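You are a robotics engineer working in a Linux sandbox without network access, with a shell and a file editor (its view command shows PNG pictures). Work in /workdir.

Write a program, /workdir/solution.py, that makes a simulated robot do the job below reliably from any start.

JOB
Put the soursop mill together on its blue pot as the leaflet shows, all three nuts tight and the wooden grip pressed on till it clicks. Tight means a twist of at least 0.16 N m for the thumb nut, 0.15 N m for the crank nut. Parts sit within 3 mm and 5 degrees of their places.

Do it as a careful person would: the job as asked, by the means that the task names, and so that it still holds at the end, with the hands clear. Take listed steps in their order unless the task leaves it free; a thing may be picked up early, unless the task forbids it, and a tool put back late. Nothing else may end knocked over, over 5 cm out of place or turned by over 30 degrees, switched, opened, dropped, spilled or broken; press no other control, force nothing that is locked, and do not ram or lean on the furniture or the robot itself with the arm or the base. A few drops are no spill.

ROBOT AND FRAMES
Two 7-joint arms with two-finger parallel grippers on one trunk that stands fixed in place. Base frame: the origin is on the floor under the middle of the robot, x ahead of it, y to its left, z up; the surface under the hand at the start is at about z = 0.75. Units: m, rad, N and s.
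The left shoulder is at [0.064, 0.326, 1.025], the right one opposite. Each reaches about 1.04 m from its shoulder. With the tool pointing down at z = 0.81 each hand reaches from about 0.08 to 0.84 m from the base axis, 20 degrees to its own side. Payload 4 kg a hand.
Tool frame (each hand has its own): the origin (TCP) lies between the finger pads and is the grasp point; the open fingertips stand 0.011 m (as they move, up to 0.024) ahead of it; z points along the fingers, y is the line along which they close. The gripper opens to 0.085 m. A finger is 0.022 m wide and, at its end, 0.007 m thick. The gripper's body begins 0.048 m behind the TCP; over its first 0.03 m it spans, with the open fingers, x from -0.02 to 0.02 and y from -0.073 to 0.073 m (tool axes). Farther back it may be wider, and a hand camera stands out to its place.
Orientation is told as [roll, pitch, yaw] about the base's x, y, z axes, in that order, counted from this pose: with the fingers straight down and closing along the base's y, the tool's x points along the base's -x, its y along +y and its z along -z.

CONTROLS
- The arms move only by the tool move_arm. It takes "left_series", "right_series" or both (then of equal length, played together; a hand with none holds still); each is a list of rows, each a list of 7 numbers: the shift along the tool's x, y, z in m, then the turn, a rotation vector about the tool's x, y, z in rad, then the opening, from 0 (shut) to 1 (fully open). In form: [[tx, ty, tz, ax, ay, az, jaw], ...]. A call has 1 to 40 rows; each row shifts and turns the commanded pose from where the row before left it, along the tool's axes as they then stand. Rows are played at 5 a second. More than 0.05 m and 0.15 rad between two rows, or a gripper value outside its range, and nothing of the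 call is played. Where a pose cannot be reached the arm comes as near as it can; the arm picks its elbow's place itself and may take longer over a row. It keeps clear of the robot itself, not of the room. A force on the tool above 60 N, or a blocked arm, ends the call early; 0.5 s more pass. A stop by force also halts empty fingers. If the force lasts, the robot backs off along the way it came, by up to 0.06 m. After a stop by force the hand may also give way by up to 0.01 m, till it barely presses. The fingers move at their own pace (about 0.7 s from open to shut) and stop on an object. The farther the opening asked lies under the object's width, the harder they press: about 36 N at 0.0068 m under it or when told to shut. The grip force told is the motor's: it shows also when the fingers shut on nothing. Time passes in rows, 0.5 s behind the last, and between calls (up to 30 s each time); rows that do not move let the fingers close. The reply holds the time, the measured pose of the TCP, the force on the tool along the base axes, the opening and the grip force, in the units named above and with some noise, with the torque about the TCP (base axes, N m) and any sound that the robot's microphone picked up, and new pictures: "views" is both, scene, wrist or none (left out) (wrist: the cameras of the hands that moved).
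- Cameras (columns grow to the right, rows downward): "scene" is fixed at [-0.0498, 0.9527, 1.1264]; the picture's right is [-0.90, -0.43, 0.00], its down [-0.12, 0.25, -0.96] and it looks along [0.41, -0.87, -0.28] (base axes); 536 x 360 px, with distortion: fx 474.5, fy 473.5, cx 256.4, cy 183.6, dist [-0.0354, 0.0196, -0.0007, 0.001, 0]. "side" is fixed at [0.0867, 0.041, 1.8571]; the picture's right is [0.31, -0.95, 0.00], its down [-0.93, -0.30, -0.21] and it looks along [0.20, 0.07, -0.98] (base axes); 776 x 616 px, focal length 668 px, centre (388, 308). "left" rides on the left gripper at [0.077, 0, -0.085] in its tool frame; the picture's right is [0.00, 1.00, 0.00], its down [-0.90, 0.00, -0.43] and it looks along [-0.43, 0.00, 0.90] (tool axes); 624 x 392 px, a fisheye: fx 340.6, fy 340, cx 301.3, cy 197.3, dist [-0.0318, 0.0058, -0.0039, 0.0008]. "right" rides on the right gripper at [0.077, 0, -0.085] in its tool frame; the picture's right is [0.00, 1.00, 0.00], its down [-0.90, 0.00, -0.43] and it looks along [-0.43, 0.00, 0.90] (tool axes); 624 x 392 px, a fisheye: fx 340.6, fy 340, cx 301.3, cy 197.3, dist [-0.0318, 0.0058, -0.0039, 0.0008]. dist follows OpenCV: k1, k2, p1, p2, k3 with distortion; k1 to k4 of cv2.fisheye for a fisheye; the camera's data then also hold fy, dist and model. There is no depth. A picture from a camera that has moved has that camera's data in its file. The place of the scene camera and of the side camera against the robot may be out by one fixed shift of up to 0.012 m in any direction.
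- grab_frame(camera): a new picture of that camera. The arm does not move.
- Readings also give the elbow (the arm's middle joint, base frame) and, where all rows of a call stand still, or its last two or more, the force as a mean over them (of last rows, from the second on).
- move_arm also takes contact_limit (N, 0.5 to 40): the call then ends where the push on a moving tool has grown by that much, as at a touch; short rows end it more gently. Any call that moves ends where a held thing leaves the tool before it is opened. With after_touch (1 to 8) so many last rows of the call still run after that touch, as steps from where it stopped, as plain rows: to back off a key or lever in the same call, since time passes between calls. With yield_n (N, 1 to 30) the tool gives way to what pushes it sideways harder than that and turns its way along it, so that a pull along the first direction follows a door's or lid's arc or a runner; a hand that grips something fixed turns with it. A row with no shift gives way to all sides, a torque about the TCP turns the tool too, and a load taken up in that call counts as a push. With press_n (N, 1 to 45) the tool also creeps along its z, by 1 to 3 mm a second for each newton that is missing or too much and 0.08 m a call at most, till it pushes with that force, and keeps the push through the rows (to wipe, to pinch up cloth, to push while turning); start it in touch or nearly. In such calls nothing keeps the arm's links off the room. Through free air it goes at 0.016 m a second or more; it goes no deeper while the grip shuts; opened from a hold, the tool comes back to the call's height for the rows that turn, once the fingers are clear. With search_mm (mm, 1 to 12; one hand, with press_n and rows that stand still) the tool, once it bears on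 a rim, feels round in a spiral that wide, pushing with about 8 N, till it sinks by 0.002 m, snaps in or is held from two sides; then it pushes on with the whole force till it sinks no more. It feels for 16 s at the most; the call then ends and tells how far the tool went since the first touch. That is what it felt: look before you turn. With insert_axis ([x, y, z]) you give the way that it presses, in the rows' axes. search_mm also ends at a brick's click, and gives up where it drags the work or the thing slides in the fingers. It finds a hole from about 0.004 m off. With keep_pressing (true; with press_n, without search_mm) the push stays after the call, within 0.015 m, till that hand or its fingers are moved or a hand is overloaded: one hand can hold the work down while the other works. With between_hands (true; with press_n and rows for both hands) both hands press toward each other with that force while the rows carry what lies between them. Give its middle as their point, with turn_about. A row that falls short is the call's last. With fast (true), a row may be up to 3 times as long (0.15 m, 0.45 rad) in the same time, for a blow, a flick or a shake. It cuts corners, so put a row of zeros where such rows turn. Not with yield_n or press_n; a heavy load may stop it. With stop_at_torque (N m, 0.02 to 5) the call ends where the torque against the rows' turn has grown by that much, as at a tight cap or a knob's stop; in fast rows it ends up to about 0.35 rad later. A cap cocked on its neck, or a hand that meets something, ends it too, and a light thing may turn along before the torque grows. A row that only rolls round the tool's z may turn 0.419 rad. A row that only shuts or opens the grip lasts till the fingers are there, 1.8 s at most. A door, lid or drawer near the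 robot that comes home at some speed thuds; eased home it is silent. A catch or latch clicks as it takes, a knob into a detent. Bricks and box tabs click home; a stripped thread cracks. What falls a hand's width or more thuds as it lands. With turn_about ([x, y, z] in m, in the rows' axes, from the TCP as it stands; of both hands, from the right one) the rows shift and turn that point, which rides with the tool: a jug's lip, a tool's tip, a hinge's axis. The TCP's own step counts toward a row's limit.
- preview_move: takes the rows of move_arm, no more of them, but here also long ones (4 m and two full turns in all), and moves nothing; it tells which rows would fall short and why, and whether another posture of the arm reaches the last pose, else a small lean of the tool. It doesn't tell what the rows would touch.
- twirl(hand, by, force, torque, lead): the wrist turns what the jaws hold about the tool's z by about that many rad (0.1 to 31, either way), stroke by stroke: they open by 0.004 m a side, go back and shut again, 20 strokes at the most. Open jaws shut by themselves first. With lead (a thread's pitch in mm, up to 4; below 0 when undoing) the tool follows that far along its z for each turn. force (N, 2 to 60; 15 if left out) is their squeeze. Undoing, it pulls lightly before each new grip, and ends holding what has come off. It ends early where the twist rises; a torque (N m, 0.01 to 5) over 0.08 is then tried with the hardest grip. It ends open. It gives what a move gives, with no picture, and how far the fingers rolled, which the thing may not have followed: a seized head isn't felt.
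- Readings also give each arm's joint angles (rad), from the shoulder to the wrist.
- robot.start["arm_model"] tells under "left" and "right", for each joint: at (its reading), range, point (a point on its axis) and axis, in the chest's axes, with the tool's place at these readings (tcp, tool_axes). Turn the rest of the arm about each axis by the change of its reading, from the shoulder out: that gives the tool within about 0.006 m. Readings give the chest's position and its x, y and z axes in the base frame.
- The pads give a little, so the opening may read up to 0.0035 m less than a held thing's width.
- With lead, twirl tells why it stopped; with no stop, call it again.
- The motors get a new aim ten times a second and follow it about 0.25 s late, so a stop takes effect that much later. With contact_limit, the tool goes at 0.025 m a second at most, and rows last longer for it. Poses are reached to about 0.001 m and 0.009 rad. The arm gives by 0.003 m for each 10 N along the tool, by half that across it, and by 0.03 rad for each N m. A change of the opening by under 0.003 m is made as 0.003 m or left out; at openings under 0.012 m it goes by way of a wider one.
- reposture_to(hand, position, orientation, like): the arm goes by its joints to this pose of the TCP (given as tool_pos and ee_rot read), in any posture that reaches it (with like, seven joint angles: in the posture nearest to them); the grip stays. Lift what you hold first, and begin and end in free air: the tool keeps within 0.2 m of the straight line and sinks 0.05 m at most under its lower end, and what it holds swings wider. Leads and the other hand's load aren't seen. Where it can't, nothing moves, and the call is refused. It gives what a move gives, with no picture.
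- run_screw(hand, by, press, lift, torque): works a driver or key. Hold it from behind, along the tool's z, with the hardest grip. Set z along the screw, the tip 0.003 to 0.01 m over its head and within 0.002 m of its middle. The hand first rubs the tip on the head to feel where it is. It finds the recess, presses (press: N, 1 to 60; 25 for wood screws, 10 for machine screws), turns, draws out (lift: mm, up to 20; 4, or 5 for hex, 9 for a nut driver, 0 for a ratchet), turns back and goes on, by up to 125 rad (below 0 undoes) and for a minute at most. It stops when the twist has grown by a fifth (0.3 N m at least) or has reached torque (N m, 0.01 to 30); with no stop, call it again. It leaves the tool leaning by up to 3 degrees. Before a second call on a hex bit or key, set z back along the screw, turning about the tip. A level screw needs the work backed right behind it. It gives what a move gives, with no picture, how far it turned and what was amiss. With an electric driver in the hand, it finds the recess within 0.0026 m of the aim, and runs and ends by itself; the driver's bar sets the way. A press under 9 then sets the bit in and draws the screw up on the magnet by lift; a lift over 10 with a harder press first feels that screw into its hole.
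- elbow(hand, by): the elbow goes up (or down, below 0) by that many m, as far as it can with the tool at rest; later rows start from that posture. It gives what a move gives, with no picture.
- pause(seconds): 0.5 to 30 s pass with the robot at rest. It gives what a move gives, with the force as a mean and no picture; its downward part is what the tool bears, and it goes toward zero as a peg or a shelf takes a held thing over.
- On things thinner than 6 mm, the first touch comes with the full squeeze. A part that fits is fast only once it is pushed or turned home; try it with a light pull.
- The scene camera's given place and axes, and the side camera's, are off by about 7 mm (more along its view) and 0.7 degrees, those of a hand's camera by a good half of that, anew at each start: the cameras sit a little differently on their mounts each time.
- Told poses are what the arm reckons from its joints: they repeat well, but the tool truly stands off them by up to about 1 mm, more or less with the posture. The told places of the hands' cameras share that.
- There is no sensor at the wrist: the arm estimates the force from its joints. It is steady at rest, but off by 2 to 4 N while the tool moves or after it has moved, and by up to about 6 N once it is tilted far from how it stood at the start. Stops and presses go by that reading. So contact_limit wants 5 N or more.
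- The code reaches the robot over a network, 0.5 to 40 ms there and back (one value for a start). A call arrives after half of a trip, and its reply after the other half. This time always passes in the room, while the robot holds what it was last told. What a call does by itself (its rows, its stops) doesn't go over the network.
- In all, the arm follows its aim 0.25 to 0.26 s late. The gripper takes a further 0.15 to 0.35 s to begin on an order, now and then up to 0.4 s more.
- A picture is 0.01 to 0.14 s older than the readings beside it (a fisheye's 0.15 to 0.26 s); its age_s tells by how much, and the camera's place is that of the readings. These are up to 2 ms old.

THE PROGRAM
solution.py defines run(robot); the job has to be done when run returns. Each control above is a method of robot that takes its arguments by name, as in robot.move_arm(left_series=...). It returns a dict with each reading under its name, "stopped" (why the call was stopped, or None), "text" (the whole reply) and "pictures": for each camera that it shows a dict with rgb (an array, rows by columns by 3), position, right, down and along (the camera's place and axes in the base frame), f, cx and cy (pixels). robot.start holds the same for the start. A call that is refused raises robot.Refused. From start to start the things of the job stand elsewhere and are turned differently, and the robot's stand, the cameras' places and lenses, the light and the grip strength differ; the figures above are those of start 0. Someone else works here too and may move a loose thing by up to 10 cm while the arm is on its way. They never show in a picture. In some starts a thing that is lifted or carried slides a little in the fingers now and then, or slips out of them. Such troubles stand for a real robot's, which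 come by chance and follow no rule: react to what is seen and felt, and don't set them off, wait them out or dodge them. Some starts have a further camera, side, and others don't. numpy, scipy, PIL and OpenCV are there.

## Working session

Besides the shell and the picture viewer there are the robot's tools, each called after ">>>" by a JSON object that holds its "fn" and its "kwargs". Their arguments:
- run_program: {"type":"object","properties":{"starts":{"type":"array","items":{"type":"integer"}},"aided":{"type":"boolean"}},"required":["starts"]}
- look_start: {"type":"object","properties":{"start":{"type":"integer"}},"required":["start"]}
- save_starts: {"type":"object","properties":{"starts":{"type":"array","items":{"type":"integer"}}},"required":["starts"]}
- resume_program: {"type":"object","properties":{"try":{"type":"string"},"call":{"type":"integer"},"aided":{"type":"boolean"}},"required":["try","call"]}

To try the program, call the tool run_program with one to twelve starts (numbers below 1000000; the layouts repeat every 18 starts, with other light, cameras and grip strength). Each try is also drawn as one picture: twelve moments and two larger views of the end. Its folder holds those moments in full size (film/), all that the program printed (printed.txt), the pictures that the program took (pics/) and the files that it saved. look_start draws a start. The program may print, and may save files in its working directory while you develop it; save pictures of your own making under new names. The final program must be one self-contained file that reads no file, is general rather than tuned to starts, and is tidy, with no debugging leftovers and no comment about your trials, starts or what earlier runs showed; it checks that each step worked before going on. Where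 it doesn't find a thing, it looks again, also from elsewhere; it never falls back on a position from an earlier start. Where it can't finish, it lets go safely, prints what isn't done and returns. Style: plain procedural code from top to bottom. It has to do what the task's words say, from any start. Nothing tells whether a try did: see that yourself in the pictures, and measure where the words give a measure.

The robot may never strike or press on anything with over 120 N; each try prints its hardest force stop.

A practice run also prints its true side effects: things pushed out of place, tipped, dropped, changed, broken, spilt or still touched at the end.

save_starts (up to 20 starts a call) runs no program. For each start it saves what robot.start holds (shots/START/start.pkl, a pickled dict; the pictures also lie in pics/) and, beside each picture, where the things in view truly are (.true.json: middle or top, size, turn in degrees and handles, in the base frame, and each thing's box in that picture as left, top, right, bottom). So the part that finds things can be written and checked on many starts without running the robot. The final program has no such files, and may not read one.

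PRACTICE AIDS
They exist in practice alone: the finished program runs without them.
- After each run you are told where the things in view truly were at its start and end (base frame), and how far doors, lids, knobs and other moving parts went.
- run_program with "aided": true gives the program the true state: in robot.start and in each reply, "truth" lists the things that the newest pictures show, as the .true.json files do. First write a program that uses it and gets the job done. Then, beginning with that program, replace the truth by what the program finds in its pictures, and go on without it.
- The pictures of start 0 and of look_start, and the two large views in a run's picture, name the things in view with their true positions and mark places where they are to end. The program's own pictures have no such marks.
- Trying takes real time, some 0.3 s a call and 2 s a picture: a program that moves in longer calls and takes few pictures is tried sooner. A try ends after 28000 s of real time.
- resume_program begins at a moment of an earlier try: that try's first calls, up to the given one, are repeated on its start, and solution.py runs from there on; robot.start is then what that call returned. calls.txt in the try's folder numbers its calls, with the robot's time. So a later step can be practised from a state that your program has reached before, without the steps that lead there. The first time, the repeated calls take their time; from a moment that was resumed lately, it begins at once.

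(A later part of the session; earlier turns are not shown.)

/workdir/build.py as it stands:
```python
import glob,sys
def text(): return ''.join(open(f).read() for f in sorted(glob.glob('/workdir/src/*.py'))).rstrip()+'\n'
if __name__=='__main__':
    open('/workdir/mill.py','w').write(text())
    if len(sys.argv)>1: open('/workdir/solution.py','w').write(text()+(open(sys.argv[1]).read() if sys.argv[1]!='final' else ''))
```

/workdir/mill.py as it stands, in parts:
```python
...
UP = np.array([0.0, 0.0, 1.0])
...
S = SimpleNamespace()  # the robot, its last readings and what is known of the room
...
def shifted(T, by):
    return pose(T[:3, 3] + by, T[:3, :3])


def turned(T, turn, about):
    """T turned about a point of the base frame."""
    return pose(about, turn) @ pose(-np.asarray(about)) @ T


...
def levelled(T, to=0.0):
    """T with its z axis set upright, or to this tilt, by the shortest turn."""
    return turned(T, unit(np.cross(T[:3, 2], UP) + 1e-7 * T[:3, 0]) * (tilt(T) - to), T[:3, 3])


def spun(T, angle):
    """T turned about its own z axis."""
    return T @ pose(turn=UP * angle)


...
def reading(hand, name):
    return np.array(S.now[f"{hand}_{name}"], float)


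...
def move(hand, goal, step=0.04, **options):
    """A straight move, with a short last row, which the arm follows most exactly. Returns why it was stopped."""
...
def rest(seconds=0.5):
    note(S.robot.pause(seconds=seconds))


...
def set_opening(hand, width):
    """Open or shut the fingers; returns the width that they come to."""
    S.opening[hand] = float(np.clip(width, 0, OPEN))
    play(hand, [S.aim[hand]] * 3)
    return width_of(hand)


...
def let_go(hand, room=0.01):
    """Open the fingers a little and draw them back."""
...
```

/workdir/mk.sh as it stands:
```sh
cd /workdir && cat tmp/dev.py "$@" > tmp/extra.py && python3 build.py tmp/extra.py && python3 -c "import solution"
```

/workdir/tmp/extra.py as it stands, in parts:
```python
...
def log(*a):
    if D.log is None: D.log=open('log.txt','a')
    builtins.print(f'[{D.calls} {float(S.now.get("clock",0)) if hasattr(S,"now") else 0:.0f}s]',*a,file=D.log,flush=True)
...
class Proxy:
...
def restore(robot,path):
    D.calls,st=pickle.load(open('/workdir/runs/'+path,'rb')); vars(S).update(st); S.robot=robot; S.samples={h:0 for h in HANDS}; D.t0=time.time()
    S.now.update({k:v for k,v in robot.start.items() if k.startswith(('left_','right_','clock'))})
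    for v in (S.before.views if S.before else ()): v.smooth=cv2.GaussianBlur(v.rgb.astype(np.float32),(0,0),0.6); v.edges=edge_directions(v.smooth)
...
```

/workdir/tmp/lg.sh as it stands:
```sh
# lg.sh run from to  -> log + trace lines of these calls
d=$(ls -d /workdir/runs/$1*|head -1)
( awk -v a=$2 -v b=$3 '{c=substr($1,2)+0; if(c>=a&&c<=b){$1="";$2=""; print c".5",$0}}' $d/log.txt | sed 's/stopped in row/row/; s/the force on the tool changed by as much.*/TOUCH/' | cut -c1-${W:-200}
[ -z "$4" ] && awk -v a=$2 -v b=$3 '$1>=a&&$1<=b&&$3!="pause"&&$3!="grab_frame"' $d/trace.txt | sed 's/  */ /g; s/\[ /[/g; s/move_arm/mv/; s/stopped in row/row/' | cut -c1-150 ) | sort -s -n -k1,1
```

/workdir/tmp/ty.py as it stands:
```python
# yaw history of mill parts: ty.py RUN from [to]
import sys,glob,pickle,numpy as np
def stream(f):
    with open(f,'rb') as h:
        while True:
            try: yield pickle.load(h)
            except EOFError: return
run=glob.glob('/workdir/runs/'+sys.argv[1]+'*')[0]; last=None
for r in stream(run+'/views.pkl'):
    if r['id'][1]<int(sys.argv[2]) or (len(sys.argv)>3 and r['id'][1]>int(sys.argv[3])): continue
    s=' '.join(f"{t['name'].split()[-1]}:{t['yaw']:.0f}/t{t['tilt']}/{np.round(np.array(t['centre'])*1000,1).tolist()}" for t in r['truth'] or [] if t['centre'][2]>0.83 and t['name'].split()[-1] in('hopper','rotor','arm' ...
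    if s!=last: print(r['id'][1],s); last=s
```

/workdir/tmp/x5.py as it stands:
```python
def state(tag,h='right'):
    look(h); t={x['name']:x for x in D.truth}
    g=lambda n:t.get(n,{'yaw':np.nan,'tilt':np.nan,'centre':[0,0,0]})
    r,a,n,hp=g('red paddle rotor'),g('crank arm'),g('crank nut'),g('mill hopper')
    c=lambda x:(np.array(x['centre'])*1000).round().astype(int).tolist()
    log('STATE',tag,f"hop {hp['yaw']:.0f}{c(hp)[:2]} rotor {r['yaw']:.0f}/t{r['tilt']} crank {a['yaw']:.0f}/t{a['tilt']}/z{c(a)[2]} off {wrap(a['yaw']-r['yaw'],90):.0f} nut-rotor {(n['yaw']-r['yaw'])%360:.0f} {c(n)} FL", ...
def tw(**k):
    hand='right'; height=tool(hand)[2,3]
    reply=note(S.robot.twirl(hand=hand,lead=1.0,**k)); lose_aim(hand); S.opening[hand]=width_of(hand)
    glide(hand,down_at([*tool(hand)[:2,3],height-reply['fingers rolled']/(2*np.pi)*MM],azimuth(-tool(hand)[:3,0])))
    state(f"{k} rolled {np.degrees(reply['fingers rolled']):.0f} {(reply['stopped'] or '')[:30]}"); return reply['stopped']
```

```bash
cd /workdir && for r in "020_start49 440 483" "020_start46 640 686" "020_start57 490 532" "020_start45 540 579"; do python3 tmp/ty.py $r | cut -c1-260 | tail -3; echo; done; sh tmp/lg.sh 020_start49 462 483 x | cut -c1-210 | tail -32
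```

```text
440 hopper:-104/t0/[407.0, 133.0, 841.0] rotor:80/t1/[406.0, 134.0, 861.0] arm:80/t6/[411.0, 163.0, 902.0]
470 hopper:-104/t0/[407.0, 133.0, 841.0] rotor:80/t1/[406.0, 134.0, 861.0] arm:80/t6/[411.0, 163.0, 902.0] nut:-175/t2/[406.0, 135.0, 941.0]
482 hopper:-104/t0/[407.0, 134.0, 841.0] rotor:81/t0/[406.0, 135.0, 861.0] arm:81/t5/[411.0, 163.0, 903.0] nut:-175/t0/[406.0, 135.0, 917.0]

640 hopper:-112/t0/[445.0, 65.0, 841.0] rotor:75/t2/[446.0, 65.0, 861.0] arm:75/t3/[454.0, 94.0, 904.0]
673 hopper:-112/t0/[445.0, 65.0, 841.0] rotor:75/t2/[446.0, 65.0, 861.0] arm:75/t3/[454.0, 94.0, 904.0] nut:-14/t0/[446.0, 67.0, 941.0]
685 hopper:-112/t0/[445.0, 65.0, 841.0] rotor:75/t0/[446.0, 66.0, 861.0] arm:74/t2/[454.0, 94.0, 904.0] nut:-14/t0/[446.0, 67.0, 917.0]

497 hopper:-106/t0/[503.0, 84.0, 841.0] rotor:81/t2/[503.0, 85.0, 861.0] arm:81/t4/[508.0, 115.0, 903.0]
520 hopper:-106/t0/[503.0, 84.0, 841.0] rotor:81/t2/[503.0, 85.0, 861.0] arm:81/t4/[508.0, 115.0, 903.0] nut:-100/t0/[504.0, 87.0, 941.0]
531 hopper:-106/t0/[503.0, 84.0, 841.0] rotor:81/t1/[503.0, 86.0, 861.0] arm:81/t6/[509.0, 115.0, 902.0] nut:-100/t1/[504.0, 87.0, 917.0]

540 hopper:65/t0/[379.0, 40.0, 841.0] rotor:-113/t1/[380.0, 40.0, 861.0] arm:67/t7/[392.0, 67.0, 902.0]
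567 hopper:65/t0/[379.0, 40.0, 841.0] rotor:-113/t1/[380.0, 40.0, 861.0] arm:67/t7/[392.0, 67.0, 902.0] nut:-37/t0/[380.0, 41.0, 941.0]
578 hopper:65/t0/[379.0, 40.0, 841.0] rotor:-113/t2/[379.0, 41.0, 861.0] arm:67/t7/[392.0, 68.0, 902.0] nut:-36/t2/[381.0, 41.0, 917.0]

464.5   inhand crank nut 464 score 0.53 px 1.1 d [ 0.1 0.4 -0. ] [-0.1 0.1 -0. ]
467.5   taken pinch 28.4 now 28.4 off plan [-0.01 0. 0.6 ]
470.5   inhand crank nut 470 score 0.54 px 0.4 d [-0. 0.1 -0.1] [ 0. 0. -0.]
473.5   move_arm {'contact_limit': 6} | row 11 (right hand): TOUCH
473.5   lower crank nut short 6.6 [406.3 135.2] F [-0.8 0.3 4.5]
473.5   FENCE
482.5   STATE start hop -104 rotor 81/t0 crank 81/t5/z903 off 0 nut-rotor 104 z917
483.5   twirl {'hand': 'right', 'lead': 1.0, 'by': 1.5, 'torque': 0.1} | | fingers rolled: 1.501 / strokes: 2
```

```bash
cd /workdir && cat > tmp/x6.py <<'E'
def run(robot):
    restore(Proxy(robot),'020_start49/cp_near.pkl'); state('start')
    tw(by=15,torque=0.1)
    tw(by=1.0,torque=0.28,force=40)
    set_opening('left',0.03); rest(1); state('open'); set_opening('left',0); rest(); state('shut')
    for tq in (0.28,0.35,0.45,0.55,0.7,0.9): tw(by=1.0,torque=tq,force=40)
    let_go('left',0.016); state('freed')
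E
sh mk.sh tmp/x5.py tmp/x6.py
```

```text
(no output)
```

>>> {"fn": "resume_program", "kwargs": {"try": "020_start49", "call": 510, "aided": true}}

```text
start 49: the program ran to its end; ended at 1184 s after 44 calls; force stops 0; side effects: none; picture: runs/022_start49/film.png
truly, at the start (base frame, m): enamel catch pot middle [0.405, 0.134, 0.785], turned -16.0 degrees; mill hopper middle [0.53, 0.505, 0.799], turned 175.0 degrees; sieve disc middle [0.353, 0.37, 0.768], turned -87.0 degrees; red paddle rotor middle [0.489, -0.227, 0.809], turned 5.0 degrees; coil spring middle [0.465, -0.356, 0.761], turned 50.0 degrees; brass bush middle [0.532, -0.101, 0.763], turned -175.0 degrees; bridge bar middle [0.321, -0.191, 0.771], turned -87.0 degrees; crank arm middle [0.572, -0.046, 0.773], turned 63.0 degrees; thumb nut middle [0.298, 0.456, 0.766], turned 77.0 degrees; thumb nut middle [0.376, 0.53, 0.766], turned -162.0 degrees; crank nut middle [0.557, -0.147, 0.767], turned -178.0 degrees; wooden crank grip middle [0.371, -0.177, 0.771], turned -66.0 degrees; soursop mill parts board middle [0.431, -0.185, 0.764], turned -87.0 degrees; soursop mill leaflet middle [0.72, 0.091, 0.883], turned -90.0 degrees; soursop mill parts board middle [0.445, 0.435, 0.754], turned -87.0 degrees
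truly, at the end (base frame, m): enamel catch pot middle [0.406, 0.133, 0.785], turned -16.0 degrees; mill hopper middle [0.405, 0.132, 0.841], turned -104.0 degrees; sieve disc middle [0.404, 0.132, 0.814], turned -81.0 degrees; red paddle rotor middle [0.404, 0.134, 0.861], turned 71.0 degrees; coil spring middle [0.405, 0.134, 0.845], turned 34.0 degrees; brass bush middle [0.405, 0.135, 0.861], turned 174.0 degrees; bridge bar middle [0.404, 0.134, 0.869], turned 76.0 degrees; crank arm middle [0.411, 0.164, 0.904], turned 78.0 degrees; thumb nut middle [0.298, 0.456, 0.766], turned 77.0 degrees; thumb nut middle [0.376, 0.53, 0.766], turned -162.0 degrees; crank nut middle [0.405, 0.136, 0.911], turned 176.0 degrees; wooden crank grip middle [0.376, -0.174, 0.771], turned 12.0 degrees; soursop mill parts board middle [0.445, 0.435, 0.754], turned -87.0 degrees; soursop mill leaflet middle [0.72, 0.091, 0.883], turned -90.0 degrees; soursop mill parts board middle [0.431, -0.185, 0.764], turned -87.0 degrees
```

```bash
cd /workdir; grep -E "STATE|heard" runs/022_start49/log.txt | cut -c1-260
```

```text
[511 1016s] STATE start hop -104[405, 133] rotor 78/t3 crank 80/t5/z903 off 2 nut-rotor 324 [406, 136, 912] FL [-2.6 -1.8  1.3]
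[515 1051s] STATE {'by': 15, 'torque': 0.1} rolled 200 the twist at the wrist rose to hop -104[405, 133] rotor 78/t4 crank 80/t4/z904 off 2 nut-rotor 114 [406, 137, 911] FL [-2.  -2.3  3.9]
[519 1066s] STATE {'by': 1.0, 'torque': 0.28, 'force': 40} rolled 11 the twist at the wrist rose to hop -104[405, 133] rotor 77/t4 crank 79/t4/z904 off 2 nut-rotor 105 [406, 137, 911] FL [-2.  -3.1  2.9]
[522 1069s] STATE open hop -104[405, 133] rotor 77/t3 crank 79/t3/z904 off 2 nut-rotor 106 [405, 137, 911] FL [-2.2 -4.4 -1.3]
[525 1072s] STATE shut hop -104[405, 132] rotor 77/t3 crank 79/t3/z904 off 2 nut-rotor 105 [406, 137, 911] FL [-2.1 -4.4 -1.3]
[529 1087s] STATE {'by': 1.0, 'torque': 0.28, 'force': 40} rolled 18 the twist at the wrist rose to hop -104[405, 132] rotor 72/t3 crank 79/t3/z904 off 7 nut-rotor 104 [405, 136, 911] FL [-0.8 -3.2 -1.1]
[533 1112s] STATE {'by': 1.0, 'torque': 0.35, 'force': 40} rolled 38 the twist at the wrist rose to hop -104[405, 133] rotor 72/t3 crank 79/t3/z904 off 7 nut-rotor 105 [406, 136, 911] FL [-0.7 -3.4 -0.7]
[537 1129s] STATE {'by': 1.0, 'torque': 0.45, 'force': 40} rolled 57  hop -104[405, 132] rotor 73/t3 crank 79/t3/z904 off 6 nut-rotor 105 [405, 136, 911] FL [-0.8 -2.6 -0.4]
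[541 1146s] STATE {'by': 1.0, 'torque': 0.55, 'force': 40} rolled 57  hop -104[405, 133] rotor 72/t3 crank 79/t3/z904 off 7 nut-rotor 105 [405, 136, 911] FL [ 0.  -3.5  1.1]
[545 1162s] STATE {'by': 1.0, 'torque': 0.7, 'force': 40} rolled 57  hop -104[405, 133] rotor 71/t3 crank 79/t3/z904 off 8 nut-rotor 105 [405, 136, 911] FL [-2.1 -3.6  0.6]
[549 1179s] STATE {'by': 1.0, 'torque': 0.9, 'force': 40} rolled 57  hop -104[405, 132] rotor 71/t3 crank 78/t3/z904 off 7 nut-rotor 105 [405, 136, 911] FL [-1.6 -3.1  1.4]
[554 1184s] STATE freed hop -104[405, 132] rotor 71/t3 crank 78/t3/z904 off 7 nut-rotor 105 [405, 136, 911] FL [-2.3 -4.4  0.8]
```

```bash
cd /workdir && cat > tmp/x6.py <<'E'
def run(robot):
    restore(Proxy(robot),'020_start57/cp_near.pkl'); state('start')
    set_opening('left',0); rest(); state('shut')
    tw(by=15,torque=0.1)
    for tq in (0.28,0.28,0.35,0.45): tw(by=1.0,torque=tq,force=40)
    set_opening('left',0.03); rest(1); state('open')
E
sh mk.sh tmp/x5.py tmp/x6.py
```

```text
(no output)
```

>>> {"fn": "resume_program", "kwargs": {"try": "020_start57", "call": 559, "aided": true}}

```text
start 57: the program ran to its end; ended at 1186 s after 27 calls; force stops 0; side effects: none; picture: runs/023_start57/film.png
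truly, at the start (base frame, m): enamel catch pot middle [0.501, 0.085, 0.785], turned -171.0 degrees; mill hopper middle [0.542, 0.379, 0.799], turned -93.0 degrees; sieve disc middle [0.345, 0.332, 0.768], turned -159.0 degrees; red paddle rotor middle [0.617, -0.138, 0.809], turned 171.0 degrees; coil spring middle [0.435, -0.294, 0.769], turned 66.0 degrees; brass bush middle [0.393, -0.119, 0.755], turned -49.0 degrees; bridge bar middle [0.376, -0.291, 0.771], turned -84.0 degrees; crank arm middle [0.641, -0.334, 0.773], turned -119.0 degrees; thumb nut middle [0.427, 0.468, 0.766], turned 4.0 degrees; thumb nut middle [0.375, 0.482, 0.766], turned 59.0 degrees; crank nut middle [0.313, -0.253, 0.762], turned -96.0 degrees; wooden crank grip middle [0.415, -0.255, 0.771], turned 115.0 degrees; soursop mill parts board middle [0.482, 0.381, 0.754], turned -93.0 degrees; soursop mill parts board middle [0.486, -0.28, 0.764], turned -84.0 degrees; soursop mill leaflet middle [0.797, 0.12, 0.883], turned -86.0 degrees
truly, at the end (base frame, m): enamel catch pot middle [0.502, 0.084, 0.785], turned -171.0 degrees; mill hopper middle [0.502, 0.085, 0.841], turned -106.0 degrees; sieve disc middle [0.502, 0.086, 0.814], turned -156.0 degrees; red paddle rotor middle [0.502, 0.087, 0.861], turned 72.0 degrees; coil spring middle [0.503, 0.087, 0.845], turned 89.0 degrees; brass bush middle [0.502, 0.086, 0.861], turned -69.0 degrees; bridge bar middle [0.503, 0.086, 0.869], turned 74.0 degrees; crank arm middle [0.508, 0.114, 0.905], turned 79.0 degrees; thumb nut middle [0.427, 0.468, 0.766], turned 4.0 degrees; thumb nut middle [0.375, 0.482, 0.766], turned 59.0 degrees; crank nut middle [0.502, 0.087, 0.911], turned -176.0 degrees; wooden crank grip middle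 [0.417, -0.254, 0.771], turned 59.0 degrees; soursop mill parts board middle [0.482, 0.381, 0.754], turned -93.0 degrees; soursop mill leaflet middle [0.797, 0.12, 0.883], turned -86.0 degrees; soursop mill parts board middle [0.486, -0.28, 0.764], turned -84.0 degrees
```

```bash
cd /workdir; grep -E "STATE|heard" runs/023_start57/log.txt | cut -c1-260
```

```text
[560 1087s] STATE start hop -106[502, 85] rotor 70/t1 crank 77/t1/z905 off 7 nut-rotor 60 [502, 86, 912] FL [-1.6 -0.9  0.5]
[563 1090s] STATE shut hop -106[502, 85] rotor 86/t1 crank 81/t0/z905 off -5 nut-rotor 59 [504, 86, 912] FL [-2.2 -0.8  0.3]
[567 1129s] STATE {'by': 15, 'torque': 0.1} rolled 243 the twist at the wrist rose to hop -106[502, 85] rotor 73/t0 crank 81/t0/z905 off 8 nut-rotor 167 [504, 86, 911] FL [-2.4 -1.3  0.3]
[571 1145s] STATE {'by': 1.0, 'torque': 0.28, 'force': 40} rolled 23 the twist at the wrist rose to hop -106[502, 85] rotor 73/t0 crank 80/t0/z905 off 7 nut-rotor 133 [504, 86, 911] FL [-2.6 -1.4  0.7]
[575 1160s] STATE {'by': 1.0, 'torque': 0.28, 'force': 40} rolled 1 the twist at the wrist rose to hop -106[502, 85] rotor 73/t0 crank 80/t0/z905 off 7 nut-rotor 122 [504, 86, 911] FL [-1.4 -1.5  1.6]
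[579 1174s] STATE {'by': 1.0, 'torque': 0.35, 'force': 40} rolled 1 the twist at the wrist rose to hop -106[502, 85] rotor 73/t0 crank 80/t0/z905 off 7 nut-rotor 117 [504, 86, 911] FL [-2.  -1.9  1.1]
[583 1183s] STATE {'by': 1.0, 'torque': 0.45, 'force': 40} rolled 57  hop -106[502, 85] rotor 72/t0 crank 79/t0/z905 off 7 nut-rotor 112 [503, 86, 911] FL [-2.3 -2.2  0.7]
[586 1186s] STATE open hop -106[502, 85] rotor 72/t0 crank 79/t0/z905 off 7 nut-rotor 112 [502, 87, 911] FL [-2.1 -2.   0.6]
```

```bash
cd /workdir && cat > tmp/x6.py <<'E'
def back(deg,steps):
    set_opening('right',0); rest(); state('pinched')
    for i in range(steps):
        move('right',spun(S.aim['right'],-np.radians(deg))); rest(); state(f'back {deg*(i+1)} T{reading("right","torque")[2]:.2f}')
    set_opening('right',0.042); rest(); state('opened')
def run(robot):
    restore(Proxy(robot),'020_start57/cp_near.pkl')
    set_opening('left',0); rest()
    tw(by=15,torque=0.1)
    for tq in (0.3,0.3): tw(by=1.0,torque=tq,force=40)
    back(3,3)
    set_opening('left',0.03); rest(1); state('open'); set_opening('left',0); rest(); state('shut')
    tw(by=1.0,torque=0.15,force=40); tw(by=1.0,torque=0.3,force=40)
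    back(8,1)
    set_opening('left',0.03); rest(5); state('open')
E
sh mk.sh tmp/x5.py tmp/x6.py
```

```text
(no output)
```

>>> {"fn": "resume_program", "kwargs": {"try": "020_start57", "call": 559, "aided": true}}

```text
start 57: the program ran to its end; ended at 1206 s after 55 calls; force stops 0; side effects: none; picture: runs/024_start57/film.png
truly, at the start (base frame, m): enamel catch pot middle [0.501, 0.085, 0.785], turned -171.0 degrees; mill hopper middle [0.542, 0.379, 0.799], turned -93.0 degrees; sieve disc middle [0.345, 0.332, 0.768], turned -159.0 degrees; red paddle rotor middle [0.617, -0.138, 0.809], turned 171.0 degrees; coil spring middle [0.435, -0.294, 0.769], turned 66.0 degrees; brass bush middle [0.393, -0.119, 0.755], turned -49.0 degrees; bridge bar middle [0.376, -0.291, 0.771], turned -84.0 degrees; crank arm middle [0.641, -0.334, 0.773], turned -119.0 degrees; thumb nut middle [0.427, 0.468, 0.766], turned 4.0 degrees; thumb nut middle [0.375, 0.482, 0.766], turned 59.0 degrees; crank nut middle [0.313, -0.253, 0.762], turned -96.0 degrees; wooden crank grip middle [0.415, -0.255, 0.771], turned 115.0 degrees; soursop mill parts board middle [0.482, 0.381, 0.754], turned -93.0 degrees; soursop mill parts board middle [0.486, -0.28, 0.764], turned -84.0 degrees; soursop mill leaflet middle [0.797, 0.12, 0.883], turned -86.0 degrees
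truly, at the end (base frame, m): enamel catch pot middle [0.502, 0.084, 0.785], turned -171.0 degrees; mill hopper middle [0.503, 0.085, 0.841], turned -106.0 degrees; sieve disc middle [0.504, 0.085, 0.814], turned -154.0 degrees; red paddle rotor middle [0.504, 0.086, 0.861], turned 73.0 degrees; coil spring middle [0.504, 0.086, 0.845], turned 90.0 degrees; brass bush middle [0.504, 0.086, 0.861], turned -68.0 degrees; bridge bar middle [0.504, 0.086, 0.869], turned 74.0 degrees; crank arm middle [0.508, 0.114, 0.904], turned 81.0 degrees; thumb nut middle [0.427, 0.468, 0.766], turned 4.0 degrees; thumb nut middle [0.375, 0.482, 0.766], turned 59.0 degrees; crank nut middle [0.504, 0.087, 0.911], turned 109.0 degrees; wooden crank grip middle [0.417, -0.254, 0.771], turned 59.0 degrees; soursop mill parts board middle [0.482, 0.381, 0.754], turned -93.0 degrees; soursop mill leaflet middle [0.797, 0.12, 0.883], turned -86.0 degrees; soursop mill parts board middle [0.486, -0.28, 0.764], turned -84.0 degrees
```

```bash
cd /workdir; grep -E "STATE|heard" runs/024_start57/log.txt | cut -c1-260
```

```text
[565 1128s] STATE {'by': 15, 'torque': 0.1} rolled 243 the twist at the wrist rose to hop -106[502, 85] rotor 73/t0 crank 81/t0/z905 off 8 nut-rotor 161 [504, 86, 911] FL [-2.1 -2.2  0. ]
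[569 1144s] STATE {'by': 1.0, 'torque': 0.3, 'force': 40} rolled 16 the twist at the wrist rose to hop -106[502, 85] rotor 73/t0 crank 81/t0/z905 off 8 nut-rotor 137 [504, 86, 911] FL [-2.  -2.   0.7]
[573 1158s] STATE {'by': 1.0, 'torque': 0.3, 'force': 40} rolled 2 the twist at the wrist rose to hop -106[502, 85] rotor 73/t0 crank 81/t0/z905 off 8 nut-rotor 134 [504, 86, 911] FL [-2.  -2.2 -0.1]
[576 1161s] STATE pinched hop -106[502, 85] rotor 73/t0 crank 81/t0/z905 off 8 nut-rotor 134 [504, 86, 911] FL [-2.  -2.3 -0.2]
[579 1163s] STATE back 3 T-0.17 hop -106[502, 85] rotor 74/t0 crank 81/t0/z905 off 7 nut-rotor 135 [504, 86, 911] FL [-3.4 -2.2  0. ]
[582 1165s] STATE back 6 T0.03 hop -106[502, 85] rotor 74/t0 crank 81/t0/z905 off 7 nut-rotor 139 [504, 86, 911] FL [-3.4 -3.   0.2]
[585 1167s] STATE back 9 T0.18 hop -106[503, 85] rotor 74/t0 crank 81/t0/z905 off 7 nut-rotor 142 [504, 86, 911] FL [-3.6 -1.6  0.1]
[588 1169s] STATE opened hop -106[503, 85] rotor 74/t0 crank 81/t0/z905 off 7 nut-rotor 142 [504, 86, 911] FL [-3.  -1.6  0.4]
[591 1172s] STATE open hop -106[503, 85] rotor 74/t1 crank 81/t1/z905 off 7 nut-rotor 141 [504, 87, 911] FL [-2.6 -1.7  0.8]
[594 1175s] STATE shut hop -106[503, 85] rotor 73/t1 crank 81/t1/z905 off 8 nut-rotor 142 [504, 87, 911] FL [-2.5 -1.5  0.9]
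[598 1183s] STATE {'by': 1.0, 'torque': 0.15, 'force': 40} rolled 57  hop -106[503, 85] rotor 73/t1 crank 81/t1/z904 off 8 nut-rotor 85 [504, 87, 911] FL [-2.7 -1.5  1.1]
[602 1192s] STATE {'by': 1.0, 'torque': 0.3, 'force': 40} rolled 57  hop -106[503, 85] rotor 72/t1 crank 81/t1/z904 off 9 nut-rotor 29 [504, 87, 911] FL [-2.6 -1.   0.9]
[605 1194s] STATE pinched hop -106[503, 85] rotor 72/t1 crank 81/t1/z904 off 9 nut-rotor 29 [504, 87, 911] FL [-2.6 -1.2  1. ]
[608 1196s] STATE back 8 T0.15 hop -106[503, 85] rotor 73/t1 crank 81/t1/z904 off 8 nut-rotor 36 [504, 87, 911] FL [-2.6 -0.7  0.7]
[611 1199s] STATE opened hop -106[503, 85] rotor 73/t1 crank 81/t1/z904 off 8 nut-rotor 36 [504, 87, 911] FL [-2.5 -1.   0.9]
[614 1206s] STATE open hop -106[503, 85] rotor 73/t1 crank 81/t1/z904 off 8 nut-rotor 36 [504, 87, 911] FL [-2.4 -0.9  0.8]
```

```bash
cd /workdir && cat >> tmp/x5.py <<'E'
def back(deg,steps):
    set_opening('right',0); rest()
    for i in range(steps):
        move('right',spun(S.aim['right'],-np.radians(deg))); rest(); state(f'back {deg*(i+1)} T{reading("right","torque")[2]:.2f}')
    set_opening('right',0.042); rest()
def regrip():
    set_opening('left',0.03); rest(1); set_opening('left',0); rest(); state('regripped')
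E
cat > tmp/x6.py <<'E'
def run(robot):
    restore(Proxy(robot),'020_start49/cp_near.pkl')
    tw(by=15,torque=0.1)
    tw(by=1.0,torque=0.28,force=40)
    back(4,3); regrip()
    tw(by=1.0,torque=0.15,force=40); tw(by=1.0,torque=0.28,force=40)
    back(12,3); regrip()
    tw(by=1.0,torque=0.15,force=40); tw(by=1.0,torque=0.28,force=40)
    back(20,3); 
    move('left',shifted(S.aim['left'],UP*0.003)); rest(); regrip()
    tw(by=0.5,torque=0.06); tw(by=0.5,torque=0.06); tw(by=1.0,torque=0.15,force=40); tw(by=1.0,torque=0.28,force=40)
    regrip(); tw(by=1.0,torque=0.28,force=40)
E
sh mk.sh tmp/x5.py tmp/x6.py
```

```text
(no output)
```

>>> {"fn": "resume_program", "kwargs": {"try": "020_start49", "call": 510, "aided": true}}

```text
start 49: the program ran to its end; ended at 1266 s after 105 calls; force stops 0; side effects: mill crank is still touched; picture: runs/025_start49/film.png
truly, at the start (base frame, m): enamel catch pot middle [0.405, 0.134, 0.785], turned -16.0 degrees; mill hopper middle [0.53, 0.505, 0.799], turned 175.0 degrees; sieve disc middle [0.353, 0.37, 0.768], turned -87.0 degrees; red paddle rotor middle [0.489, -0.227, 0.809], turned 5.0 degrees; coil spring middle [0.465, -0.356, 0.761], turned 50.0 degrees; brass bush middle [0.532, -0.101, 0.763], turned -175.0 degrees; bridge bar middle [0.321, -0.191, 0.771], turned -87.0 degrees; crank arm middle [0.572, -0.046, 0.773], turned 63.0 degrees; thumb nut middle [0.298, 0.456, 0.766], turned 77.0 degrees; thumb nut middle [0.376, 0.53, 0.766], turned -162.0 degrees; crank nut middle [0.557, -0.147, 0.767], turned -178.0 degrees; wooden crank grip middle [0.371, -0.177, 0.771], turned -66.0 degrees; soursop mill parts board middle [0.431, -0.185, 0.764], turned -87.0 degrees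; soursop mill leaflet middle [0.72, 0.091, 0.883], turned -90.0 degrees; soursop mill parts board middle [0.445, 0.435, 0.754], turned -87.0 degrees
truly, at the end (base frame, m): enamel catch pot middle [0.406, 0.133, 0.785], turned -16.0 degrees; mill hopper middle [0.405, 0.133, 0.841], turned -104.0 degrees; sieve disc middle [0.404, 0.132, 0.814], turned -82.0 degrees; red paddle rotor middle [0.404, 0.134, 0.861], turned 72.0 degrees; coil spring middle [0.405, 0.134, 0.845], turned 36.0 degrees; brass bush middle [0.404, 0.135, 0.861], turned 177.0 degrees; bridge bar middle [0.405, 0.134, 0.869], turned 76.0 degrees; crank arm middle [0.41, 0.164, 0.904], turned 79.0 degrees; thumb nut middle [0.298, 0.456, 0.766], turned 77.0 degrees; thumb nut middle [0.376, 0.53, 0.766], turned -162.0 degrees; crank nut middle [0.405, 0.137, 0.911], turned 179.0 degrees; wooden crank grip middle [0.376, -0.174, 0.771], turned 12.0 degrees; soursop mill parts board middle [0.445, 0.435, 0.754], turned -87.0 degrees; soursop mill leaflet middle [0.72, 0.091, 0.883], turned -90.0 degrees; soursop mill parts board middle [0.431, -0.185, 0.764], turned -87.0 degrees
```

```bash
cd /workdir; grep -E "STATE|heard" runs/025_start49/log.txt | sed "s/the twist at the wrist rose to/STOP/; s/hop -104//; s/'//g" | cut -c1-200
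```

```text
[514 1059s] STATE {by: 15, torque: 0.1} rolled 195 STOP [405, 133] rotor 79/t4 crank 80/t4/z904 off 1 nut-rotor 110 [406, 137, 911] FL [-2.7 -2.   6.4]
[518 1073s] STATE {by: 1.0, torque: 0.28, force: 40} rolled 11 STOP [405, 133] rotor 78/t4 crank 79/t4/z904 off 1 nut-rotor 105 [405, 137, 911] FL [-1.6 -2.2  5.6]
[523 1078s] STATE back 4 T-0.23 [405, 133] rotor 79/t4 crank 79/t4/z904 off 0 nut-rotor 108 [405, 137, 911] FL [-2.3 -1.9  5.5]
[526 1079s] STATE back 8 T-0.26 [405, 133] rotor 79/t4 crank 79/t4/z904 off 0 nut-rotor 112 [405, 137, 911] FL [-2.4 -2.   5.3]
[529 1081s] STATE back 12 T-0.18 [405, 133] rotor 79/t4 crank 79/t4/z904 off 0 nut-rotor 116 [405, 137, 911] FL [-2.5 -2.   5.4]
[536 1090s] STATE regripped [405, 133] rotor 79/t3 crank 79/t3/z904 off 0 nut-rotor 116 [405, 137, 911] FL [-1.2 -3.3  0.9]
[540 1104s] STATE {by: 1.0, torque: 0.15, force: 40} rolled 2 STOP [405, 133] rotor 78/t3 crank 79/t3/z904 off 1 nut-rotor 106 [405, 137, 911] FL [-0.5 -3.6  0.7]
[544 1118s] STATE {by: 1.0, torque: 0.28, force: 40} rolled 2 STOP [405, 133] rotor 78/t3 crank 79/t3/z904 off 1 nut-rotor 105 [405, 137, 911] FL [-0.8 -3.1  0.7]
[549 1122s] STATE back 12 T-0.09 [405, 133] rotor 78/t3 crank 79/t3/z904 off 1 nut-rotor 116 [405, 137, 911] FL [-2.1 -3.5  1.4]
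[552 1125s] STATE back 24 T-0.14 [405, 133] rotor 78/t3 crank 79/t3/z904 off 1 nut-rotor 128 [405, 136, 911] FL [-2.5 -4.2  1.9]
[555 1127s] STATE back 36 T-0.05 [405, 133] rotor 78/t3 crank 79/t3/z904 off 1 nut-rotor 140 [405, 136, 911] FL [-2.7 -4.4  2.3]
[562 1135s] STATE regripped [405, 133] rotor 78/t3 crank 79/t3/z904 off 1 nut-rotor 140 [405, 137, 911] FL [-1.  -2.5  0.3]
[566 1151s] STATE {by: 1.0, torque: 0.15, force: 40} rolled 20 STOP [405, 133] rotor 78/t3 crank 79/t3/z904 off 1 nut-rotor 108 [405, 137, 911] FL [-1.5 -2.8  0.3]
[570 1165s] STATE {by: 1.0, torque: 0.28, force: 40} rolled 2 STOP [405, 133] rotor 78/t3 crank 79/t3/z904 off 1 nut-rotor 104 [405, 137, 911] FL [-1.5 -3.8  0.7]
[575 1170s] STATE back 20 T-0.01 [405, 133] rotor 78/t3 crank 79/t3/z904 off 1 nut-rotor 123 [405, 137, 911] FL [-2.6 -4.7  2. ]
[578 1173s] STATE back 40 T-0.16 [405, 133] rotor 79/t3 crank 79/t3/z904 off 0 nut-rotor 142 [405, 136, 911] FL [-2.6 -5.3  1.7]
[581 1175s] STATE back 60 T-0.06 [405, 133] rotor 81/t2 crank 79/t3/z904 off -2 nut-rotor 160 [405, 136, 911] FL [-2.1 -6.   1.5]
[590 1185s] STATE regripped [405, 133] rotor 80/t2 crank 79/t3/z904 off -1 nut-rotor 161 [405, 136, 911] FL [-2.1 -3.7  0. ]
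[594 1200s] STATE {by: 0.5, torque: 0.06} rolled 2 STOP [405, 133] rotor 80/t2 crank 79/t3/z904 off -1 nut-rotor 148 [405, 136, 911] FL [-2.8 -3.4  0. ]
[598 1213s] STATE {by: 0.5, torque: 0.06} rolled 2 STOP [405, 133] rotor 80/t3 crank 79/t3/z904 off -1 nut-rotor 137 [405, 136, 911] FL [-2.7 -3.3 -0.1]
[602 1230s] STATE {by: 1.0, torque: 0.15, force: 40} rolled 26 STOP [405, 133] rotor 80/t3 crank 79/t3/z904 off -1 nut-rotor 106 [405, 136, 911] FL [-1.4 -3.7  0.1]
[606 1246s] STATE {by: 1.0, torque: 0.28, force: 40} rolled 29 STOP [405, 133] rotor 79/t3 crank 79/t3/z904 off 0 nut-rotor 104 [405, 136, 911] FL [-1.3 -4.   0.4]
[611 1252s] STATE regripped [405, 133] rotor 79/t3 crank 79/t3/z904 off 0 nut-rotor 105 [405, 137, 911] FL [-1.3 -4.1  0.4]
[615 1266s] STATE {by: 1.0, torque: 0.28, force: 40} rolled 12 STOP [405, 133] rotor 72/t3 crank 79/t3/z904 off 7 nut-rotor 107 [405, 137, 911] FL [-2.4 -3.1 -0.4]
```

```bash
cd /workdir
cat >> tmp/x5.py <<'E'
def wedge(deg):
    c=levelled(S.places['crank']); move('left',turned(S.aim['left'],c[:3,1]*np.radians(deg),c[:3,3]),0.002); rest(); state(f'wedge {deg}')
E
cat > tmp/x6.py <<'E'
def run(robot):
    restore(Proxy(robot),'020_start57/cp_near.pkl')
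    set_opening('left',0); rest(); state('shut')
    wedge(2.5); wedge(2.5)
    tw(by=15,torque=0.1)
    tw(by=0.6,torque=0.22,force=40)
    tw(by=0.6,torque=0.28,force=40)
    regrip()
    tw(by=0.6,torque=0.28,force=40); tw(by=0.6,torque=0.35,force=40)
    back(25,3); regrip(); wedge(2)
    tw(by=15,torque=0.1)
    tw(by=0.6,torque=0.28,force=40)
    let_go('left',0.016); state('freed')
E
sh mk.sh tmp/x5.py tmp/x6.py
```

```text
(no output)
```

>>> {"fn": "resume_program", "kwargs": {"try": "020_start57", "call": 559, "aided": true}}

```text
start 57: the program ran to its end; ended at 1272 s after 68 calls; force stops 0; side effects: none; picture: runs/026_start57/film.png
truly, at the start (base frame, m): enamel catch pot middle [0.501, 0.085, 0.785], turned -171.0 degrees; mill hopper middle [0.542, 0.379, 0.799], turned -93.0 degrees; sieve disc middle [0.345, 0.332, 0.768], turned -159.0 degrees; red paddle rotor middle [0.617, -0.138, 0.809], turned 171.0 degrees; coil spring middle [0.435, -0.294, 0.769], turned 66.0 degrees; brass bush middle [0.393, -0.119, 0.755], turned -49.0 degrees; bridge bar middle [0.376, -0.291, 0.771], turned -84.0 degrees; crank arm middle [0.641, -0.334, 0.773], turned -119.0 degrees; thumb nut middle [0.427, 0.468, 0.766], turned 4.0 degrees; thumb nut middle [0.375, 0.482, 0.766], turned 59.0 degrees; crank nut middle [0.313, -0.253, 0.762], turned -96.0 degrees; wooden crank grip middle [0.415, -0.255, 0.771], turned 115.0 degrees; soursop mill parts board middle [0.482, 0.381, 0.754], turned -93.0 degrees; soursop mill parts board middle [0.486, -0.28, 0.764], turned -84.0 degrees; soursop mill leaflet middle [0.797, 0.12, 0.883], turned -86.0 degrees
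truly, at the end (base frame, m): enamel catch pot middle [0.502, 0.084, 0.785], turned -171.0 degrees; mill hopper middle [0.502, 0.084, 0.841], turned -106.0 degrees; sieve disc middle [0.502, 0.083, 0.814], turned -154.0 degrees; red paddle rotor middle [0.502, 0.085, 0.861], turned 71.0 degrees; coil spring middle [0.503, 0.085, 0.845], turned 89.0 degrees; brass bush middle [0.503, 0.086, 0.861], turned -70.0 degrees; bridge bar middle [0.503, 0.085, 0.869], turned 74.0 degrees; crank arm middle [0.508, 0.115, 0.903], turned 80.0 degrees; thumb nut middle [0.427, 0.468, 0.766], turned 4.0 degrees; thumb nut middle [0.375, 0.482, 0.766], turned 59.0 degrees; crank nut middle [0.503, 0.088, 0.911], turned 94.0 degrees; wooden crank grip middle [0.417, -0.254, 0.771], turned 59.0 degrees; soursop mill parts board middle [0.482, 0.381, 0.754], turned -93.0 degrees; soursop mill leaflet middle [0.797, 0.12, 0.883], turned -86.0 degrees; soursop mill parts board middle [0.486, -0.28, 0.764], turned -84.0 degrees
```

```bash
cd /workdir; cat > tmp/st.sh <<'E'
grep -E "STATE|heard|Error|Trouble" runs/$1*/log.txt | sed "s/the twist at the wrist rose to/STOP/; s/hop -*[0-9]*//; s/'//g" | cut -c1-200
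E
sh tmp/st.sh 026
```

```text
[562 1090s] STATE shut [502, 85] rotor 86/t1 crank 81/t0/z905 off -5 nut-rotor 59 [504, 86, 912] FL [-2.5 -0.8  0.2]
[565 1092s] STATE wedge 2.5 [502, 85] rotor 85/t1 crank 81/t3/z904 off -4 nut-rotor 59 [504, 87, 912] FL [-1.6 -1.5  0.6]
[568 1094s] STATE wedge 2.5 [502, 85] rotor 84/t2 crank 80/t5/z903 off -4 nut-rotor 59 [504, 87, 912] FL [-1.2 -1.7  0.8]
[572 1129s] STATE {by: 15, torque: 0.1} rolled 198 STOP [502, 84] rotor 75/t4 crank 80/t4/z903 off 5 nut-rotor 204 [504, 88, 911] FL [-2.  -0.4  4.9]
[576 1146s] STATE {by: 0.6, torque: 0.22, force: 40} rolled 23 STOP [502, 84] rotor 75/t4 crank 80/t4/z904 off 5 nut-rotor 173 [504, 88, 911] FL [-2.2 -0.2  4.8]
[580 1161s] STATE {by: 0.6, torque: 0.28, force: 40} rolled 18 STOP [502, 84] rotor 75/t4 crank 81/t3/z904 off 6 nut-rotor 166 [504, 88, 911] FL [-2.  -0.6  5.2]
[585 1167s] STATE regripped [502, 84] rotor 75/t3 crank 80/t3/z904 off 5 nut-rotor 165 [503, 88, 911] FL [-1.4 -1.4  1.2]
[589 1183s] STATE {by: 0.6, torque: 0.28, force: 40} rolled 34  [502, 84] rotor 75/t3 crank 80/t3/z904 off 5 nut-rotor 131 [503, 88, 911] FL [-1.9 -1.5  1.6]
[593 1199s] STATE {by: 0.6, torque: 0.35, force: 40} rolled 34  [502, 84] rotor 73/t3 crank 80/t3/z903 off 7 nut-rotor 99 [503, 88, 911] FL [-1.3 -1.4  1.4]
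[598 1204s] STATE back 25 T0.03 [502, 84] rotor 74/t3 crank 80/t3/z904 off 6 nut-rotor 123 [503, 88, 911] FL [-2.1 -2.1  1.5]
[601 1207s] STATE back 50 T-0.01 [502, 84] rotor 75/t3 crank 80/t3/z904 off 5 nut-rotor 147 [503, 88, 911] FL [-2.  -1.5  1.3]
[604 1209s] STATE back 75 T0.05 [502, 84] rotor 76/t3 crank 80/t3/z904 off 4 nut-rotor 171 [503, 88, 911] FL [-1.8 -1.2  1.2]
[611 1218s] STATE regripped [502, 84] rotor 76/t3 crank 80/t3/z904 off 4 nut-rotor 171 [503, 88, 911] FL [-1.2 -1.6  1.1]
[614 1220s] STATE wedge 2 [502, 84] rotor 76/t3 crank 80/t5/z903 off 4 nut-rotor 171 [503, 88, 911] FL [-1.6 -1.2  1.1]
[618 1252s] STATE {by: 15, torque: 0.1} rolled 131 STOP [502, 84] rotor 73/t4 crank 80/t4/z903 off 7 nut-rotor 32 [503, 88, 911] FL [-1.6 -1.1  3.6]
[622 1267s] STATE {by: 0.6, torque: 0.28, force: 40} rolled 10 STOP [502, 84] rotor 71/t4 crank 80/t4/z903 off 9 nut-rotor 23 [503, 88, 911] FL [-0.9  0.2  3.8]
[627 1272s] STATE freed [502, 84] rotor 71/t3 crank 80/t3/z903 off 9 nut-rotor 23 [503, 88, 911] FL [-1.2 -0.4  0.1]
```

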